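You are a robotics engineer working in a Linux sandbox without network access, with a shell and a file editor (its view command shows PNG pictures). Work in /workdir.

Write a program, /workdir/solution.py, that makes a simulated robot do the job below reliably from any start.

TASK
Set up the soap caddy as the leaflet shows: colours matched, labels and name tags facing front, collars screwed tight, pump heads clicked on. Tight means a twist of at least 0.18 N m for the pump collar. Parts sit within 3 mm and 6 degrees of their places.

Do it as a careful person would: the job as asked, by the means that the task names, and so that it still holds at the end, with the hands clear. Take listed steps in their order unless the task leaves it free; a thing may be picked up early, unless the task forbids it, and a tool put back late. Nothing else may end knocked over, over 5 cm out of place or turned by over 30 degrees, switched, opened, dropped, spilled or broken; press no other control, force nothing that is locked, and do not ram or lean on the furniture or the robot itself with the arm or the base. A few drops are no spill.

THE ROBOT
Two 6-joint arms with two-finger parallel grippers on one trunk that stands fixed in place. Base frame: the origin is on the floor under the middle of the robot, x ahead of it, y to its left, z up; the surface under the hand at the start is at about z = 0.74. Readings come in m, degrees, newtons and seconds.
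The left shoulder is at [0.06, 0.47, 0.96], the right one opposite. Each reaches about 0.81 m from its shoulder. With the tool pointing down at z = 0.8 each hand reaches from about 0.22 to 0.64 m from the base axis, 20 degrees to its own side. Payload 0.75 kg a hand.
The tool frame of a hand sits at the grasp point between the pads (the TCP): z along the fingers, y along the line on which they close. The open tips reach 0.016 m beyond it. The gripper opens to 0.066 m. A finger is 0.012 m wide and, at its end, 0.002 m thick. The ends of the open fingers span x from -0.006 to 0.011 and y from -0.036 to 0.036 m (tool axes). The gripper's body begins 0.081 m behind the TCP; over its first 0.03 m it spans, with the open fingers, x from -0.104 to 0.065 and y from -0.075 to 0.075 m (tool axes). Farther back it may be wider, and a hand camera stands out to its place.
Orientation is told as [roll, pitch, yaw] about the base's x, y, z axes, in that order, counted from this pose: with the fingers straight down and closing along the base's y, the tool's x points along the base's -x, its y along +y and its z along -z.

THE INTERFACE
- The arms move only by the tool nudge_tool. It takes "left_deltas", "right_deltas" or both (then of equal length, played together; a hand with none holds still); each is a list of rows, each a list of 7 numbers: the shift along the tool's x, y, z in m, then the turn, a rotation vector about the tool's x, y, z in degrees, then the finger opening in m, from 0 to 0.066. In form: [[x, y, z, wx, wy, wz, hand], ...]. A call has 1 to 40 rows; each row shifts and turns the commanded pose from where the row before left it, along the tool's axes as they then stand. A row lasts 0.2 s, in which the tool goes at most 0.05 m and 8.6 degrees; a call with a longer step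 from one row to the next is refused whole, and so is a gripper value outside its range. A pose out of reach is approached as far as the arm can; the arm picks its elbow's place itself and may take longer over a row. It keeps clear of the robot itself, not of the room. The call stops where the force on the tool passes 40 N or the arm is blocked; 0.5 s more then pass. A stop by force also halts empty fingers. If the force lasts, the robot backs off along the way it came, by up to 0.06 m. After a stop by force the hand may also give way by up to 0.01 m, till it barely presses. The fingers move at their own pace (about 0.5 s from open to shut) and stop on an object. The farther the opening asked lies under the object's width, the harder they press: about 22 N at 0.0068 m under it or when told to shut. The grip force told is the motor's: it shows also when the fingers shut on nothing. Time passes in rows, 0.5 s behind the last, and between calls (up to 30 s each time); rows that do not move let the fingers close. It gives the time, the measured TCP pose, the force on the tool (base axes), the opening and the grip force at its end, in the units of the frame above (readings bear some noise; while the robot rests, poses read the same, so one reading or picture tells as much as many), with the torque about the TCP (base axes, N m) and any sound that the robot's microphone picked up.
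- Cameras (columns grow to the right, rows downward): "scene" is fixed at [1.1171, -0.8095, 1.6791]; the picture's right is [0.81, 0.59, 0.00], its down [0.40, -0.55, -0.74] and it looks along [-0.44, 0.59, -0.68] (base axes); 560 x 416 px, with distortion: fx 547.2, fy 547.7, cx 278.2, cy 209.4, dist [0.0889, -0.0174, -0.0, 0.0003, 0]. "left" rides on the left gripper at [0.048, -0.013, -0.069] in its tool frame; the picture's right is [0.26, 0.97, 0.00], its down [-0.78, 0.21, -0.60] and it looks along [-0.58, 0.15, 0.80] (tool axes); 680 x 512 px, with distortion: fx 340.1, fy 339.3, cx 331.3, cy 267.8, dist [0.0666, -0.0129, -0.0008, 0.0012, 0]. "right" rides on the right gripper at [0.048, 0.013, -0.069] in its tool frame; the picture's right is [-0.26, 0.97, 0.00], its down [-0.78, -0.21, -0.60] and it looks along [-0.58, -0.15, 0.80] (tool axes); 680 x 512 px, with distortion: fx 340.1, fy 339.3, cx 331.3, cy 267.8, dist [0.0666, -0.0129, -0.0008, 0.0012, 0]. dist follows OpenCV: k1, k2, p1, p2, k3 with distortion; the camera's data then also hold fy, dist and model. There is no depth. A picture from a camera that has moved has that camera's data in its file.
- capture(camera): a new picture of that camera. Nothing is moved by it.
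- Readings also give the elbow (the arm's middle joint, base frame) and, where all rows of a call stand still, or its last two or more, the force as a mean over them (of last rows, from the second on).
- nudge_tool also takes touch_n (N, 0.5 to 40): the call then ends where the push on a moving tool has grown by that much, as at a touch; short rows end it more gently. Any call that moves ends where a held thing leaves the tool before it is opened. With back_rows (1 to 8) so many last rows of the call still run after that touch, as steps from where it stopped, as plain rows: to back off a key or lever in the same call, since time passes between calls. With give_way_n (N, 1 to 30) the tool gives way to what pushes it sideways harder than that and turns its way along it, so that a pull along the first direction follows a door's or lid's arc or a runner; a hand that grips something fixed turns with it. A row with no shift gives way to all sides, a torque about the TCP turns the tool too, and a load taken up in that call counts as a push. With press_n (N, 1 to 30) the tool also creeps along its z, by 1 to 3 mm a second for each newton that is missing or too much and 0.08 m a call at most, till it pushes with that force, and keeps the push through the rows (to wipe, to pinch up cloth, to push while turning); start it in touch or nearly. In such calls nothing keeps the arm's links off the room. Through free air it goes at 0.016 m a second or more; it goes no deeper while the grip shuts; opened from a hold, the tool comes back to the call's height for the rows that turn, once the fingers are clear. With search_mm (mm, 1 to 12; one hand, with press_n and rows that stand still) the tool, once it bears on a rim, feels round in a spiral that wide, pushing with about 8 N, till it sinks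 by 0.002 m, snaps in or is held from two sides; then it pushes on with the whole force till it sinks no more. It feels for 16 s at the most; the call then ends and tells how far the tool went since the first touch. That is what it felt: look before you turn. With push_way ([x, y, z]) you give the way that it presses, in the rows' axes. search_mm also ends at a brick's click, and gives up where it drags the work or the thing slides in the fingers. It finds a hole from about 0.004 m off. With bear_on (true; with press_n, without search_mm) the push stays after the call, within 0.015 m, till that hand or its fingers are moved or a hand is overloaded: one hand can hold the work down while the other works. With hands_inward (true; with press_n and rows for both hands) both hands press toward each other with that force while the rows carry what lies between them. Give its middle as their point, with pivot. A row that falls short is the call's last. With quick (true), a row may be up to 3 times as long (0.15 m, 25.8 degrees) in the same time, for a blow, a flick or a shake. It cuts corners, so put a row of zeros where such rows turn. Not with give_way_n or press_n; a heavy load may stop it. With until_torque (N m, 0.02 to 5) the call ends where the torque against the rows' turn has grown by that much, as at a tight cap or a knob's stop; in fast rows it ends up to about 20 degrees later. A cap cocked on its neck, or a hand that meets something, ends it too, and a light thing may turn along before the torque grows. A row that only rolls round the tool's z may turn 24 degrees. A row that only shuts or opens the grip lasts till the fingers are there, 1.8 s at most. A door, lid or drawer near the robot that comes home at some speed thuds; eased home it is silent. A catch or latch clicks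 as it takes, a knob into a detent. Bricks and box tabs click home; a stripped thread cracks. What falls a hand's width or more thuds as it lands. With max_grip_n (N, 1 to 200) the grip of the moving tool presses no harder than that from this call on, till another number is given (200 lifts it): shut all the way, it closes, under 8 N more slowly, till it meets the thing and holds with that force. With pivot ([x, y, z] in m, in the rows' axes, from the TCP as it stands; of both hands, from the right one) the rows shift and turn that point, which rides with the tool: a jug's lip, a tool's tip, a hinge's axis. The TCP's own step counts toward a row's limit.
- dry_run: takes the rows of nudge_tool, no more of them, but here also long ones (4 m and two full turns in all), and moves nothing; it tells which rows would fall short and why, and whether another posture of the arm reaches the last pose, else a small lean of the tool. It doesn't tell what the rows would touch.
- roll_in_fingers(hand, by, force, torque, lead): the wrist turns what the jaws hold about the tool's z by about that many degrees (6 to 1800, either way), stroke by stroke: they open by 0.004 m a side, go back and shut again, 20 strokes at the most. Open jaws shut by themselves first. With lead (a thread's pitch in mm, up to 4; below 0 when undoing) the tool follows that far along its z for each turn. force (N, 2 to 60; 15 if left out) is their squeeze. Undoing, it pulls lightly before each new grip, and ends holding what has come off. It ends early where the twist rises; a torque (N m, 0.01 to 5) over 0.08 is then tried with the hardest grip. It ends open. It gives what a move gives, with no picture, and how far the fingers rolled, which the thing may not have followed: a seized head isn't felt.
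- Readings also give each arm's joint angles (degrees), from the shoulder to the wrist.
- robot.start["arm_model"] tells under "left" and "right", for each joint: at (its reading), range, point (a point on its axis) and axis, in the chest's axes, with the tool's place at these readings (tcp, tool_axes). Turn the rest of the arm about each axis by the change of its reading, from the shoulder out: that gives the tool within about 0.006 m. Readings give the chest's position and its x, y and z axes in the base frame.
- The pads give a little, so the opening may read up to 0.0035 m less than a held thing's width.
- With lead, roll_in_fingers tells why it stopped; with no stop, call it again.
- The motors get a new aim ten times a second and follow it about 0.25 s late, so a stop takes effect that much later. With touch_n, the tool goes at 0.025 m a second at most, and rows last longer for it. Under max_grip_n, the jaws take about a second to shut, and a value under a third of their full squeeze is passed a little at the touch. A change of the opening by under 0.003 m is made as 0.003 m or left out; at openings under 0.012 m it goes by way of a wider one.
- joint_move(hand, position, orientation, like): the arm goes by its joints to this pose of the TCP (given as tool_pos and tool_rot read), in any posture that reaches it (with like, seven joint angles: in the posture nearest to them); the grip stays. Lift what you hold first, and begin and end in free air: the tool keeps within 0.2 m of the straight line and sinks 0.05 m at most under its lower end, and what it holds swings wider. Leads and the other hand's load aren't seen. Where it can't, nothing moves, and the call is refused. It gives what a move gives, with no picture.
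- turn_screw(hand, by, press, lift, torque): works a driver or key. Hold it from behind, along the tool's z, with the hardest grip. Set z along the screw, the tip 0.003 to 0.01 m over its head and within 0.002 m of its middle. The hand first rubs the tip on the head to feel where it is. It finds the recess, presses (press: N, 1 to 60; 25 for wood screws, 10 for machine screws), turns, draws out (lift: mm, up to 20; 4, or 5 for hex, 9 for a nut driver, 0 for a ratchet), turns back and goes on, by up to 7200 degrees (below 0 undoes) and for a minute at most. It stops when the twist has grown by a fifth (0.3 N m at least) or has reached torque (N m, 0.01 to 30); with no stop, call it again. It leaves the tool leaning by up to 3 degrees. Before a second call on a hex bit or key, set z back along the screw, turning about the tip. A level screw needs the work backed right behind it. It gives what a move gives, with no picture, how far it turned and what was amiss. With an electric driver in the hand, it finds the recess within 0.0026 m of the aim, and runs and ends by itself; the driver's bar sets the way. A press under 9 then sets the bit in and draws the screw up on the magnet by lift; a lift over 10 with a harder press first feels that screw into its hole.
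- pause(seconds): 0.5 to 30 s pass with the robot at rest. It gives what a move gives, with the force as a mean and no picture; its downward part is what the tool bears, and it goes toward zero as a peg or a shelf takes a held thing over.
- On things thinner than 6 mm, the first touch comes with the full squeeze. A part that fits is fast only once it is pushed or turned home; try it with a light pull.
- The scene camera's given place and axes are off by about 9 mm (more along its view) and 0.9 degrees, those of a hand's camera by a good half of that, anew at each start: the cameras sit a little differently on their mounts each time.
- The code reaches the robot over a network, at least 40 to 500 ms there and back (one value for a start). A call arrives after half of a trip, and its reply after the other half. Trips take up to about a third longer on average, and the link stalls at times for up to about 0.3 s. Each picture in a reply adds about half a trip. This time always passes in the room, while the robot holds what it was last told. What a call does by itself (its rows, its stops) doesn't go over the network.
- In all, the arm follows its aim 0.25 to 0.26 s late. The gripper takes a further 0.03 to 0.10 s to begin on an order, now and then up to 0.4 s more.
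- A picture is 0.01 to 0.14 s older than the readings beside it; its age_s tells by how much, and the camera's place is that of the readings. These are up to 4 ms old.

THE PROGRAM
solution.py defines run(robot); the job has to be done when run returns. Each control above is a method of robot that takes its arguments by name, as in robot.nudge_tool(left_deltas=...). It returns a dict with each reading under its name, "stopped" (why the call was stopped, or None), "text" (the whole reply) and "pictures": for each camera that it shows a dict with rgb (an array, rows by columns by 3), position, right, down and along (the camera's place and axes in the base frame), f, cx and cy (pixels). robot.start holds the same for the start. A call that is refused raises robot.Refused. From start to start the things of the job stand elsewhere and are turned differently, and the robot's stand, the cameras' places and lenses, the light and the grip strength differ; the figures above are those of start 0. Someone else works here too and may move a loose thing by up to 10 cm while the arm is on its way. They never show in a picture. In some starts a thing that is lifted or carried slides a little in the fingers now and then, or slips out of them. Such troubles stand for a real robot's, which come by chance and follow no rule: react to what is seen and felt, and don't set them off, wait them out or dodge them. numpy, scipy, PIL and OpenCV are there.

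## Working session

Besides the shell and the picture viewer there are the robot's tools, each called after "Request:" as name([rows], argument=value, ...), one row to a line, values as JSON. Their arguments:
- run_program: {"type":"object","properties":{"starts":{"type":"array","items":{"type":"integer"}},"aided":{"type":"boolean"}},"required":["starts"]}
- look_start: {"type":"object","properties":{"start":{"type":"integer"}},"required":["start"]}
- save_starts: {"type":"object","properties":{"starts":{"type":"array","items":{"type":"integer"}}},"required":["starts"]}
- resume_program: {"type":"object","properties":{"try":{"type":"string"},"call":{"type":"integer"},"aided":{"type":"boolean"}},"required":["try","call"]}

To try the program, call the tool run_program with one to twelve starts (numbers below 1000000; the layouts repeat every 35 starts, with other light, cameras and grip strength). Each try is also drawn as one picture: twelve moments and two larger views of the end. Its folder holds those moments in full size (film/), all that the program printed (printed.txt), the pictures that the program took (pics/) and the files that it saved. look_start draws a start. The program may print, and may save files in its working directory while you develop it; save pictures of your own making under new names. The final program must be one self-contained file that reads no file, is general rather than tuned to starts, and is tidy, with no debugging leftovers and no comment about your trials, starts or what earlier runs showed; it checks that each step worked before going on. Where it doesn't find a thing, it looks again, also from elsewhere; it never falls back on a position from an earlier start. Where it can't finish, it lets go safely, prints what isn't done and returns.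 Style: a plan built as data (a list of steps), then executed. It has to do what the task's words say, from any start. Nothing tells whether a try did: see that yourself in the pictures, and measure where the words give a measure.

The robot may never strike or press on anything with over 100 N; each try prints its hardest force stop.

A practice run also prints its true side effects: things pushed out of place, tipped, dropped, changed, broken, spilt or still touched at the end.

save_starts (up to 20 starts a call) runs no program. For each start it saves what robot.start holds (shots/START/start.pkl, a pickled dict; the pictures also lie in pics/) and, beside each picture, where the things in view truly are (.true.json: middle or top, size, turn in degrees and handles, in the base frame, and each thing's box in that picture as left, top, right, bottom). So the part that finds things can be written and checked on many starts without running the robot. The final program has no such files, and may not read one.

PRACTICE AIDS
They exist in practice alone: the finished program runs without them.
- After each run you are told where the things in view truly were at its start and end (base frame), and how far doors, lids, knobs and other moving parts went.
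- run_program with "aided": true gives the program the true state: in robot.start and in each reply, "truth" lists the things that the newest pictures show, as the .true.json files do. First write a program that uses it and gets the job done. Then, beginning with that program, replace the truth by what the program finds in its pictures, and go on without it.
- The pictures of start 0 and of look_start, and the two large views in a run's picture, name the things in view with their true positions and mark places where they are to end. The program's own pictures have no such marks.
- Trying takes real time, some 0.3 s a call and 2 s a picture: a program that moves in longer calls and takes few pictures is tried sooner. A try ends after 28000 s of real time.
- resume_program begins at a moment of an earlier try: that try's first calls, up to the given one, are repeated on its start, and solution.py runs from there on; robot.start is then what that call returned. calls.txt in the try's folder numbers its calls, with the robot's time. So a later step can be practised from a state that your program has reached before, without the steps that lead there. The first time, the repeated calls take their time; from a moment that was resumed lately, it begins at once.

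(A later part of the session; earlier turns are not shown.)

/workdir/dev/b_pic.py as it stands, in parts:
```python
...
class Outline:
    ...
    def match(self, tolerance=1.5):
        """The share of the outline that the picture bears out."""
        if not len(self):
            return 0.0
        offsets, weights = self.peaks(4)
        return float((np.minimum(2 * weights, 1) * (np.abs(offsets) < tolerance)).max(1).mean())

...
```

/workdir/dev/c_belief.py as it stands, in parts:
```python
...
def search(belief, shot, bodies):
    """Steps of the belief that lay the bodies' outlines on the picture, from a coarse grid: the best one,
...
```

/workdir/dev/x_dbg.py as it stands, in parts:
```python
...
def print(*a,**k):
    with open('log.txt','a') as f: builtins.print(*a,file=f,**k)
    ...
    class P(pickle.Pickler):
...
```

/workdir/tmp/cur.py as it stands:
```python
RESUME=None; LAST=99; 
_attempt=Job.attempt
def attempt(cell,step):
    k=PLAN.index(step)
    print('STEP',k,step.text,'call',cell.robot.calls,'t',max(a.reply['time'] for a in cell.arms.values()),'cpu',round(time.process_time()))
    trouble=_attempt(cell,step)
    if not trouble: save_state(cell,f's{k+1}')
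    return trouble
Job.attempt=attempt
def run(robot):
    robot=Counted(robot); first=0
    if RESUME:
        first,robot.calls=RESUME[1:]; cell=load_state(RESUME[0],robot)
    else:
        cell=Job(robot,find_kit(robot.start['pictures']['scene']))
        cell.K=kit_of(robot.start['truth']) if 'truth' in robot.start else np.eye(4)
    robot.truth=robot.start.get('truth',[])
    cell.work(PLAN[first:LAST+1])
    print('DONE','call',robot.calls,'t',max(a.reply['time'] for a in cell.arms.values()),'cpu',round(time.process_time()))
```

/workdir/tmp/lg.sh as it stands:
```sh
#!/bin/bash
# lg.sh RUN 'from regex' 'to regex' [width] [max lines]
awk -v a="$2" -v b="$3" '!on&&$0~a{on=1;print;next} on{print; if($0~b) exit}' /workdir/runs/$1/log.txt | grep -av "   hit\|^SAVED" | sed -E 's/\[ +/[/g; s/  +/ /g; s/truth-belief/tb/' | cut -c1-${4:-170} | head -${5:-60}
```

```bash
cd /workdir/runs; for d in 057_start{146,152,155,168,143,141}; do echo "# $d"; awk '/^STEP 21 /{on=1} on' $d/log.txt | grep -aE "seated|check|TROUBLE|regrip|^== head" | sed -E 's/\[ +/[/g; s/  +/ /g; s/truth-belief \[[^]]*\]//; s/ h\([^)]*\)//g' | awk '/check.* clip|seated|TROUBLE|== head/' | cut -c1-130 | tail -n +3 | head -16; done
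```

```text
# 057_start146
 seated [-0.01 -0.49 -0. 0. 0. -0.34]  744 TRUE c(0,-0,-1d) c(1,-0,1d)
 seated [1.48 0.15 0. 0. 0. -1.04]  775 TRUE c(2,-0,0d) c(0,-0,-1d) c(1,-0,1d)
 check teal clip [1.5 0.06 0.01 0.01 0. -1.14]  TRUE c(2,-0,0d) c(0,-0,-1d) c(1,-0,1d)
== head left lean 36 az 150 down w23.6 cost 1.81 [-53.12 -106.95 145.22] passes 0
 seated [-0.16 -0.22 0.42 0.03 -0.39 -1.34]  808 TRUE c(3,-2,-1d) c(0,-0,-1d) c(1,-0,1d)
 check orange clip [0.32 -0.29 -0.1 0.01 0.03 -1.72]  TRUE c(3,-2,-1d) c(0,-0,-1d) c(1,-0,1d)
== head left lean 30 az 126 down w23.6 cost 0.51 [-52.82 -34.81 145.24] passes 0
 seated [0.1 0.35 0.19 -0.09 0.08 -0.14]  841 TRUE c(3,-1,-1d) c(0,-1,0d) c(1,-0,1d)
 check purple clip [0.46 -0.76 -0.05 -0.01 0.02 0.91]  TRUE c(3,-1,-1d) c(0,-1,0d) c(1,-0,1d)
== head left lean 12 az 135 down w23.6 cost 0.17 [-52.42 37.72 145.25] passes 0
 seated [-0.05 -0.26 0.74 0.27 0.11 -0.66]  874 TRUE c(3,-1,-1d) c(0,-1,0d) c(0,-0,1d)
# 057_start152
 seated [-0.54 0.24 0. 0. 0. -2.04]  736 TRUE c(-1,0,-3d) c(-1,-0,1d)
 seated [0.26 0.58 -0. -0. 0. 0.55]  768 TRUE c(0,1,2d) c(-1,0,-3d) c(-1,-0,1d)
 check teal clip [0.01 0.58 -0.01 -0. 0.01 1.37]  TRUE c(0,1,2d) c(-1,0,-3d) c(-1,-0,1d)
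== head left lean 42 az 150 down w23.6 cost 1.98 [-50.84 -50.32 145.32] passes 0
 seated [0.18 0.58 -0.37 -0.32 -0.44 -1.46]  801 TRUE c(-1,-0,2d) c(-1,0,-3d) c(-1,-0,1d)
 check orange clip [-0.07 1.09 -0.09 0.02 0.03 -2.39]  TRUE c(-1,-0,2d) c(-1,0,-3d) c(-1,-0,1d)
== head left lean 30 az 126 down w23.6 cost 0.51 [-52.67 21.4 145.52] passes 0
 seated [-0.14 0.5 -0.19 0.02 0.05 -1.1 ]  834 TRUE c(-1,-0,2d) c(3,0,-2d) c(-1,-0,1d)
 check purple clip [0.27 -0.84 -0.06 -0. 0.02 0.17]  TRUE c(-1,-0,2d) c(3,0,-2d) c(-1,-0,1d)
== head left lean 18 az 151 down w23.6 cost 0.19 [-55.43 93.93 145.4 ] passes 0
 seated [-0.07 -0.47 0.5 0.38 0.31 -0.19]  867 TRUE c(-1,-0,2d) c(3,0,-2d) c(0,-1,-2d)
# 057_start155
TROUBLE slide the orange lock clip on : the orange clip is not where it was 692
 seated [0.09 0.24 -0.01 -0. 0. 1.65]  736 TRUE c(0,-0,2d) c(0,-0,2d)
 seated [1.88 0.48 -0. -0. 0. 1.23]  771 TRUE c(1,2,2d) c(0,-0,2d) c(0,-0,2d)
 check teal clip [1.56 0.53 0.01 -0.01 0. 1.51]  TRUE c(1,2,2d) c(0,-0,2d) c(0,-0,2d)
== head left lean 36 az 151 down w23.6 cost 1.28 [-51.24 -107.52 144.9 ] passes 0
 seated [0.13 0.07 0.32 0.11 -0.06 -0.48]  804 TRUE c(1,1,3d) c(0,-0,2d) c(0,-0,2d)
 check orange clip [0.69 0.69 -0.11 -0. 0.03 2.07]  TRUE c(1,1,3d) c(0,-0,2d) c(0,-0,2d)
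== head left lean 24 az 126 down w23.6 cost 0.33 [-50.49 -35.34 145.21] passes 0
 seated [-0.25 -0.53 0.39 0.29 0.13 -1.2 ]  836 TRUE c(1,1,3d) c(1,-0,4d) c(0,-0,2d)
 check purple clip [0.66 0.03 -0.02 -0.03 0.01 1.86]  TRUE c(1,1,3d) c(1,-0,4d) c(0,-0,2d)
== head left lean 12 az 135 down w23.6 cost 0.09 [-49.68 36.69 145.13] passes 0
 seated [0.21 0.04 0.49 0.06 0.43 2.44]  868 TRUE c(1,1,3d) c(1,-0,5d) c(0,-0,2d)
# 057_start168
 seated [1.32 -0.34 0. -0. 0. -0.43]  878 TRUE c(1,1,0d) c(1,0,2d)
 seated [-0.01 -0.09 -0.01 -0. 0. -0.77]  910 TRUE c(1,-0,0d) c(1,0,2d)
 seated [0.95 0.25 -0. 0. 0. 0.26]  942 TRUE c(1,1,2d) c(1,-0,0d) c(1,0,2d)
 check teal clip [1.35 0.1 -0. 0.01 0. -1.73]  TRUE c(1,1,2d) c(1,-0,0d) c(1,0,2d)
== head left lean 24 az 150 down w23.6 cost 0.33 [-52.06 -107.57 145.27] passes 0
 seated [-0.34 -0.43 -0.14 0.15 0.13 -1.13]  975 TRUE c(2,-0,8d) c(1,-0,0d) c(1,0,2d)
 check orange clip [0.77 -0.03 -0.22 -0.02 0.03 -0.61]  TRUE c(2,-0,8d) c(1,-0,0d) c(1,0,2d)
== head left lean 12 az 126 down w23.6 cost 0.09 [-54.2 -35.85 145.6 ] passes 0
 seated [-0. 0.05 -0.31 0.14 0.04 -12.75]  1008 TRUE c(2,-0,8d) c(0,-0,-1d) c(1,0,2d)
 check purple clip [1.47 0.06 -0.04 -0.02 0.03 1.56]  TRUE c(2,-0,8d) c(0,-0,-1d) c(1,0,2d)
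== head left lean 6 az 211 up w23.6 cost 0.03 [-56.7 35.68 145.47] passes 0
 seated [0.4 -0.13 -0.81 0.25 0.02 -0.14]  1040 TRUE c(2,-0,8d) c(0,-0,-1d) c(1,0,2d)
 seated [0.01 0.37 -1.03 -0.29 0.19 -0.4 ]  1059 TRUE c(2,-0,8d) c(0,1,-3d) c(1,0,2d)
TROUBLE see that the orange bottle's head faces front : the head does not sit as it should 1060
# 057_start143
 seated [1.06 -0.02 0. 0. 0. 1.7 ]  715 TRUE c(0,0,1d) c(1,0,0d)
 seated [1.07 0.46 0. -0. -0. 0.49]  748 TRUE c(1,0,0d) c(0,0,1d) c(1,0,1d)
 check teal clip [1.56 0.92 0. -0. 0. 0.26]  TRUE c(1,0,0d) c(0,0,1d) c(1,0,1d)
== head left lean 18 az 150 down w23.6 cost 0.28 [-49.45 -105.83 145.13] passes 0
 seated [0.16 0.19 0.47 -0.03 0.21 -1.19]  782 TRUE c(1,-1,2d) c(0,0,1d) c(1,0,1d)
 check orange clip [1.16 0.13 0.02 -0.02 0. 1.58]  TRUE c(1,-1,2d) c(0,0,1d) c(1,0,1d)
== head left lean 6 az 141 up w23.6 cost 0.03 [-53.29 -32.94 145.17] passes 0
 seated [0.21 0.2 0.4 -0.12 0. 3.06]  817 TRUE c(1,-1,1d) c(1,0,0d) c(1,0,1d)
 check purple clip [1.42 0.86 0.01 -0. -0. 0.66]  TRUE c(1,-1,1d) c(1,0,0d) c(1,0,1d)
== head left lean 0 az 116 down w23.6 cost 0.01 [-57.52 38.45 145.2 ] passes 0
 seated [0. 0.4 -0.16 -0.42 -0.01 0.35]  849 TRUE c(1,0,0d) c(1,0,1d)
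# 057_start141
 seated [1.55 -0.07 0.01 0. 0. 0.21]  753 TRUE c(1,-0,0d)
 seated [-0.28 -0.1 0. 0. -0. -0.52]  784 TRUE c(-1,1,1d) c(1,0,-2d)
 seated [1.47 -0.17 0. 0. 0. -12.61]  817 TRUE c(1,-1,-13d) c(-1,1,1d)
 check teal clip [0.67 -0.83 0. 0.01 0.02 -11.73]  TRUE c(1,-1,-13d) c(-1,1,1d) c(1,0,-2d)
 seated [0.97 0.16 -0. -0. -0. 0.28]  839 TRUE c(1,1,1d) c(-1,1,1d) c(1,0,-2d)
TROUBLE see that the teal lock clip sits right : the teal clip does not sit as it should 840
 check teal clip [1.59 -0. 0. -0. 0. 0.9 ]  TRUE c(1,1,1d) c(-1,1,1d) c(1,0,-2d)
== head left lean 12 az 151 down w23.6 cost 0.11 [-29.07 -94.66 145.2 ] passes 0
 seated [0.06 -0.21 0.91 0.19 0.15 1.86]  876 TRUE c(0,1,1d) c(-1,1,0d) c(1,0,-2d)
 check orange clip [-0.31 0.3 0.01 -0.02 0.01 -0.07]  TRUE c(0,1,1d) c(-1,1,0d) c(1,0,-2d)
== head left lean 0 az 81 down w23.6 cost 0.01 [-29.85 -23.06 145.5 ] passes 0
 seated [-0.27 0.13 0.1 -0.12 -0.27 -0.34]  909 TRUE c(0,1,1d) c(-1,-0,0d) c(1,0,-2d)
 check purple clip [0.97 0.02 0.01 0.01 0. -1.62]  TRUE c(0,1,1d) c(-1,-0,0d) c(1,0,-2d)
== head left lean 0 az 134 down w23.6 cost 0.01 [-30.9 49.31 145.32] passes 0
 seated [0.39 0.31 1.26 -0.24 0.19 -0.45]  942 TRUE c(0,1,1d) c(-1,-0,0d) c(1,-1,-2d)
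```

```bash
cd /workdir/runs; python3 - <<'E'
import re,glob,numpy as np
def cl(l): return [tuple(map(float,m)) for m in re.findall(r'c\((-?\d+),(-?\d+),(-?\d+)d\)',l)]
def vec(l): return np.array(re.search(r'\[([^\]]*)\]',l)[1].split(),float)
rows=[]
for d in sorted(glob.glob('057_*')):
    L=open(d+'/log.txt',errors='ignore').read().split('\n'); k=None; P=[]
    for l in L:
        m=re.match(r'STEP (\d+) click a head onto the (\w+)',l)
        if m: k=('teal','orange','purple').index(m[2]); before=last; P=[]
        if l.startswith('== head'): hold=' '.join(l.split()[2:8])
        if '  press' in l: P.append((int(l.split()[1]),vec(l)))
        if 'TRUE' in l:
            last=cl(l)
            if k is not None and 'seated' in l and len(last)==3 and len(before)==3 and P:
                dd=np.array(last[k])-before[k]; rows.append((np.hypot(*dd[:2])+abs(dd[2])/2,d[-3:],k,dd,last[k],hold,P[-1][0],P[-1][1][:3],P[-2][1][:3],vec(l)[5])); k=None
for r in sorted(rows,key=lambda r:-r[0]): print(*r[1:])
E
```

```text
152 1 [4. 0. 1.] (3.0, 0.0, -2.0) left lean 30 az 126 down 9 [-0.33  0.65 -0.69] [ 0.37 -0.52  3.45] -1.1
168 0 [ 1. -1.  6.] (2.0, -0.0, 8.0) left lean 24 az 150 down 9 [-1.05  0.58  0.87] [-0.69 -0.2   4.98] -1.13
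173 1 [-1. -2. -2.] (0.0, -1.0, 0.0) left lean 24 az 140 up 18 [-0.11  0.77 -1.26] [-0.25  0.73  2.98] 0.27
152 2 [ 1. -1. -3.] (0.0, -1.0, -2.0) left lean 18 az 151 down 12 [-0.79  0.35  0.32] [ 0.16 -0.44  4.12] -0.19
146 0 [ 1. -2. -1.] (3.0, -2.0, -1.0) left lean 36 az 150 down 9 [-0.28  1.09 -0.09] [ 0.25 -0.58  3.91] -1.34
143 0 [ 0. -1.  2.] (1.0, -1.0, 2.0) left lean 18 az 150 down 9 [-0.51  0.89  1.01] [-0.08  0.65  4.56] -1.19
155 1 [1. 0. 2.] (1.0, -0.0, 4.0) left lean 24 az 126 down 9 [-1.01  0.47  0.35] [-0.22 -0.84  5.  ] -1.2
164 0 [ 0.  1. -2.] (1.0, 1.0, -1.0) left lean 36 az 150 down 9 [-0.11  0.83 -0.32] [0.43 0.13 4.15] -3.18
173 2 [ 0.  1. -2.] (0.0, 0.0, -2.0) left lean 18 az 180 down 9 [0.09 0.55 0.02] [0.37 0.65 4.94] -0.64
143 1 [ 1.  0. -1.] (1.0, 0.0, 0.0) left lean 6 az 141 up 9 [-0.7   0.62 -2.02] [ 0.3  -0.23  2.64] 3.06
146 1 [ 0. -1.  1.] (0.0, -1.0, 0.0) left lean 30 az 126 down 9 [-0.15  1.2   0.23] [0.58 0.21 4.89] -0.14
155 0 [ 0. -1.  1.] (1.0, 1.0, 3.0) left lean 36 az 151 down 9 [-0.35  1.78  0.1 ] [ 0.35 -0.11  4.37] -0.48
161 0 [ 0. -1. -1.] (1.0, -1.0, -1.0) left lean 42 az 166 down 9 [-0.81  0.44 -0.09] [-0.27  0.29  4.91] -0.19
168 1 [-1.  0. -1.] (0.0, -0.0, -1.0) left lean 12 az 126 down 9 [-0.3   0.1  -0.39] [ 0.17 -0.23  4.31] -12.75
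173 0 [-1.  0. -1.] (1.0, -1.0, 0.0) left lean 36 az 150 down 9 [-0.24  0.67  0.19] [-0.05  0.46  5.49] 0.17
152 0 [-1. -1.  0.] (-1.0, -0.0, 2.0) left lean 42 az 150 down 9 [-0.55  0.93 -0.03] [-0.23  0.21  5.31] -1.46
161 1 [-1. -1.  0.] (-1.0, -1.0, -1.0) left lean 30 az 75 down 15 [-0.75  0.63 -0.55] [-0.57  0.22  4.06] -0.74
141 0 [-1.  0.  0.] (0.0, 1.0, 1.0) left lean 12 az 151 down 9 [-0.28  0.51  0.83] [ 0.47 -0.31  5.15] 1.86
141 1 [ 0. -1.  0.] (-1.0, -0.0, 0.0) left lean 0 az 81 down 9 [ 0.2  -0.42 -0.23] [ 0.31 -0.38  3.66] -0.34
141 2 [ 0. -1.  0.] (1.0, -1.0, -2.0) left lean 0 az 134 down 9 [0.49 0.41 0.17] [0.55 0.3  5.  ] -0.45
146 2 [-1.  0.  0.] (0.0, -0.0, 1.0) left lean 12 az 135 down 9 [-0.25  0.24  0.4 ] [ 0.1  -0.07  4.21] -0.66
159 0 [1. 0. 0.] (1.0, 0.0, -1.0) left lean 42 az 105 down 9 [-0.41  0.26  1.48] [-0.38  0.4   5.99] 0.7
164 2 [-1.  0.  0.] (1.0, -1.0, 0.0) left lean 12 az 135 down 9 [-1.03  1.   -0.27] [-0.74 -0.07  3.71] 0.76
155 2 [0. 0. 0.] (0.0, -0.0, 2.0) left lean 12 az 135 down 9 [-0.03  0.79 -0.92] [0.15 0.54 3.64] 2.44
159 1 [0. 0. 0.] (0.0, 0.0, -2.0) left lean 30 az 126 down 9 [-0.39  0.28 -0.03] [-0.03  0.07  4.87] -0.84
159 2 [0. 0. 0.] (1.0, 0.0, -1.0) left lean 18 az 150 down 9 [-0.14  1.14 -0.11] [0.44 0.52 4.1 ] 0.19
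161 2 [0. 0. 0.] (0.0, 1.0, 0.0) left lean 18 az 135 down 9 [-0.51  0.7   0.3 ] [0.61 0.02 4.47] -1.2
164 1 [0. 0. 0.] (1.0, -1.0, 0.0) left lean 24 az 140 down 9 [-0.66  1.17  0.26] [-0.35  0.59  5.15] -3.79
168 2 [0. 0. 0.] (1.0, 0.0, 2.0) left lean 6 az 211 up 9 [-0.13  0.6   0.67] [ 0.85 -0.12  5.  ] -0.14
```

```bash
cd /workdir/tmp; ./lg.sh 057_start170 '^STEP 22' 'review' 210 40 | sed 's/np.float64//g'; echo; ./lg.sh 057_start155 '^STEP 22' 'seated' 210 44 | sed 's/np.float64//g' | grep -a "==\|mouth\|midway\|slid\|home\|relaxed\|TROUBLE\|obs\|seated";  echo; ./lg.sh 057_start141 '^STEP 23' 'STEP 24' 210 44 | sed 's/np.float64//g' | grep -a "==\|mouth\|midway\|slid\|home\|relaxed\|TROUBLE\|obs\|seated"
```

```text
STEP 22 slide the orange lock clip on call 816 t 1738.5 cpu 289
== orange clip right lean 42 az 180 down w21.8 cost 3.62 [-54.03 -71.11 132.06] passes 0
 look 263 sighted tool [0.51 -0.18 0.25 -0.07 -0.09 0.12] r 0.1s
 look 264 sighted tool [0.11 -0.24 0.12 -0.15 -0.03 0.07] r 0.1s
 look 265 grasp tool [-0.21 0.12 -0.3 0.07 0.08 -0.03] r 0.1s
 look 266 held [(0.7), (0.78), (0.76), (0.74)] [-2.46 0.1 -0.64 -1.59 3.63 -1.14]
 look 268 held2 [(0.83), (0.85), (0.75), (0.83)] [-1.94 0.07 -0.83 -0.63 2. -1.85]
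 look 269 line_up tool [-0.08 0.24 0.21 0.03 -0.04 0.03] r caddy:0.64 orange clip:0.67 0.5s
 own [15.51 21.57 1.19 -2.23 -0.27 1.52] [-1.91 -0.08 -0.68 -0.38 1.96 -2.42] tb [0.82 -0.26 -0.16]
 look 270 line_up tool [-0.16 0.19 -0.36 0.07 0.04 -0.05] l caddy:0.85 orange clip:1.00 0.2s
 obs [15.37 21.27 0.98 -1.63 -0.75 1.39] [-1.52 -0.09 -0.8 -0.17 1.2 -2.39] tb [1.12 0.07 -0.04]
 mouth [7.04 12.32 0.4 -1.93 -0.39 1.95]
 midway [3.93 6.52 1.47 -1.79 -0.61 2.1 ]
 slid [0.69 0.51 1.25 -1.81 -0.59 2.02] t=1781.9 F=[5.7 6.9 -1.6] M=[-0.19 0.03 0.02] w=21.1/33.3
 look 272 held2 [(0.63), (0.66), (0.65), (0.6)] [-2.06 0.42 -1.53 -2.76 4.07 -0.09]
 home [0.51 0.86 2.1 -2.63 3.77 2.07] t=1781.9 F=[5.7 6.9 -1.6] M=[-0.19 0.03 0.02] w=21.1/33.3 tb [1.41 -0.14 -0.7 ]
 relaxed t=1784.3 F=[-0.1 0.1 0.2] M=[0.09 0. -0.02] w=21.1/33.4 TRUE c(2,1,62d) c(1,0,1d)
 look 273 sighted tool [0.11 0.05 -0.36 0.02 -0.02 -0.02] r rack:0.47 caddy:0.78 0.3s
 seated [0.98 0.33 -0.01 -0. 0. -12.55] tb [1.18 0.19 -0.07] 847 TRUE c(1,1,47d) c(1,0,1d)
== orange clip left lean 0 az 199 down w21.8 cost 0.50 [-54.39 0.15 132.18] passes 0
 look 274 sighted tool [-0.01 0. 0.08 -0.05 0.01 0. ] l caddy:0.93 0.2s
 look 275 sighted tool [-0.13 0.19 -0.09 0.03 0.05 0.02] l caddy:0.89 0.2s
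 look 276 grasp tool [0.05 -0.04 -0.25 -0.02 -0.01 0.01] l caddy:0.88 0.2s
 look 277 held [(0.95), (0.92), (0.88), (0.95)] [0.24 0.04 0.22 0.12 -0.96 0.37]
 look 279 held2 [(0.76), (0.78), (0.74), (0.76)] [0.5 -0.28 -1.47 0.69 -3.26 0.58]
 look 280 line_up tool [-0.08 -0. -0.16 0.03 -0. 0.01] l caddy:0.83 orange clip:0.77 0.3s
 own [24.83 0.36 0.95 0.74 2.97 -0.65] [0.42 -0.27 -1.46 0.79 -3.1 0.48] tb [1.23 -0.6 -0.77]
 look 281 line_up tool [-0.05 -0.07 -0.22 -0.04 0.03 -0.03] r caddy:0.76 orange clip:0.96 0.3s
 obs [24.92 0.44 1.18 0.93 2.64 -0.68] [0.51 -0.33 -1.69 0.99 -2.77 0.52] tb [1.15 -0.6 -1.02]
 mouth [14.47 -0.95 3.07 0.92 2.64 -0.58]
 midway [7.31 -0.18 2.8 0.8 2.71 -0.58]
 slid [2.76 0.93 3.34 0.71 2.35 -0.48] t=1830.3 F=[2.2 -0.7 7.4] M=[-0.02 -0.32 -0.02] w=20.8/33.4
 look 283 held2 [(0.77), (0.74), (0.68), (0.78)] [0.93 -0.11 -0.49 0.57 -0.11 0.06]
 home [2.76 0.64 1.73 0.32 -0.22 0.01] t=1830.3 F=[2.2 -0.7 7.4] M=[-0.02 -0.32 -0.02] w=20.8/33.4 tb [0.56 0.3 0.12]
 relaxed t=1833.3 F=[1.6 0. 1.6] M=[-0.05 -0.01 -0.01] w=20.8/33.1 TRUE c(4,-1,0d) c(1,0,1d)
 look 284 sighted tool [-0.02 0.21 -0.22 0.09 0. -0.04] l caddy:0.81 orange clip:0.26 0.3s
TROUBLE slide the orange lock clip on : the orange clip is not where it was 880
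 review orange clip

STEP 22 slide the orange lock clip on call 689 t 1398.9 cpu 207
== orange clip right lean 30 az 180 down w21.8 cost 0.74 [-50.14 -35.03 131.89] passes 0
TROUBLE slide the orange lock clip on : the orange clip is not where it was 692
== orange clip right lean 42 az 168 down w21.8 cost 1.38 [-50.14 -34.99 131.9 ] passes 0
 obs [25.26 0.83 1.15 -1.77 0.9 0.56] [-1.62 -0.12 -0.56 0.97 1.02 -1.32] tb [-0.24 -0.63 -0.13]
 mouth [15.52 1.59 4.18 -1.37 0.7 0.65]
 midway [7.11 -2.27 1.2 -1.64 0.93 0.05]
 slid [0.31 -0.02 0.97 -1.65 1.16 0.44] t=1477.1 F=[3.9 8.1 -1.2] M=[-0.08 -0.01 0.01] w=21.1/25.8
 home [0.83 0.03 0.55 -2.49 0.46 0.37] t=1477.1 F=[3.9 8.1 -1.2] M=[-0.08 -0.01 0.01] w=21.1/25.8 tb [0.18 -0.22 0.47]
 relaxed t=1479.9 F=[2.1 4. -0.6] M=[-0.1 0.02 -0.04] w=21.1/25.4 TRUE c(0,0,1d) c(0,-0,2d)
 seated [0.09 0.24 -0.01 -0. 0. 1.65] tb [-0.02 -0.35 -0.02] 736 TRUE c(0,-0,2d) c(0,-0,2d)

STEP 23 slide the teal lock clip on call 785 t 1502.7 cpu 253
== teal clip right lean 36 az 180 down w21.8 cost 1.30 [-29.08 -94.43 132.05] passes 0
 obs [24.25 1.87 6.05 -0.14 1.67 1.15] [-0.6 0.05 -1.38 -0.13 1.81 -1.39] tb [1.21 -0.26 0.03]
 mouth [13.35 0.7 2.66 -0.72 2.24 1.52]
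 midway [7.82 1.44 2.07 -0.32 1.72 1.19]
 slid [0.21 -0.77 1.93 -0.42 1.7 1.07] t=1545.5 F=[5.1 9.2 -0.3] M=[-0.1 0.06 -0.07] w=21.1/32.6
 home [0.39 -0.24 1.39 -0.08 0.24 0.67] t=1545.5 F=[5.1 9.2 -0.3] M=[-0.1 0.06 -0.07] w=21.1/32.6 tb [1.21 -0.61 -0.4 ]
 relaxed t=1547.4 F=[2.6 5.6 0.9] M=[-0.16 0.1 -0.08] w=21.1/32.4 TRUE c(0,-0,2d) c(-1,1,1d)
 seated [1.47 -0.17 0. 0. 0. -12.61] tb [0.95 -0.91 -0.08] 817 TRUE c(1,-1,-13d) c(-1,1,1d)
```

```bash
cd /workdir; ls; wc -l dev/*.py; cat mk.sh build.sh; cat exp/full.py
```

```text
__pycache__
build.sh
dev
dev_bak1
dev_bak2
dev_bak3
dev_bak4
dev_bak5
exp
mk.sh
old
pics
runs
shots
solution.py
start0
tmp
   180 dev/a_geo.py
   144 dev/b_pic.py
   231 dev/c_belief.py
   168 dev/d_kin.py
    75 dev/e_parts.py
   238 dev/f_arm.py
   119 dev/g_room.py
   148 dev/h_cell.py
   171 dev/i_find.py
   250 dev/j_holds.py
   372 dev/k_hands.py
   250 dev/m_job.py
    11 dev/w_run.py
   118 dev/x_dbg.py
  2475 total
#!/bin/bash
# mk.sh [run_folder step] : dev build, optionally resuming before a step of an earlier run; LAST=n stops after a step
cd /workdir
if [ -n "$1" ]; then c=$(grep -a "^SAVED s$2 " runs/$1/log.txt | awk '{print $4}'); r="('/workdir/runs/$1/s$2.pkl',$2,$c)"; echo "resume $1 call $c"; else r=None; fi
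(echo "RESUME=$r; LAST=${LAST:-99}; $EXTRA"; cat exp/full.py) > tmp/cur.py; ./build.sh tmp/cur.py
#!/bin/bash
# build.sh [experiment file]
cd /workdir
if [ -n "$1" ]; then cat dev/[a-w]_*.py dev/x_dbg.py $1 > solution.py; else cat dev/[a-w]_*.py > solution.py; fi
python3 -m py_compile solution.py
_attempt=Job.attempt
def attempt(cell,step):
    k=PLAN.index(step)
    print('STEP',k,step.text,'call',cell.robot.calls,'t',max(a.reply['time'] for a in cell.arms.values()),'cpu',round(time.process_time()))
    trouble=_attempt(cell,step)
    if not trouble: save_state(cell,f's{k+1}')
    return trouble
Job.attempt=attempt
def run(robot):
    robot=Counted(robot); first=0
    if RESUME:
        first,robot.calls=RESUME[1:]; cell=load_state(RESUME[0],robot)
    else:
        cell=Job(robot,find_kit(robot.start['pictures']['scene']))
        cell.K=kit_of(robot.start['truth']) if 'truth' in robot.start else np.eye(4)
    robot.truth=robot.start.get('truth',[])
    cell.work(PLAN[first:LAST+1])
    print('DONE','call',robot.calls,'t',max(a.reply['time'] for a in cell.arms.values()),'cpu',round(time.process_time()))
```

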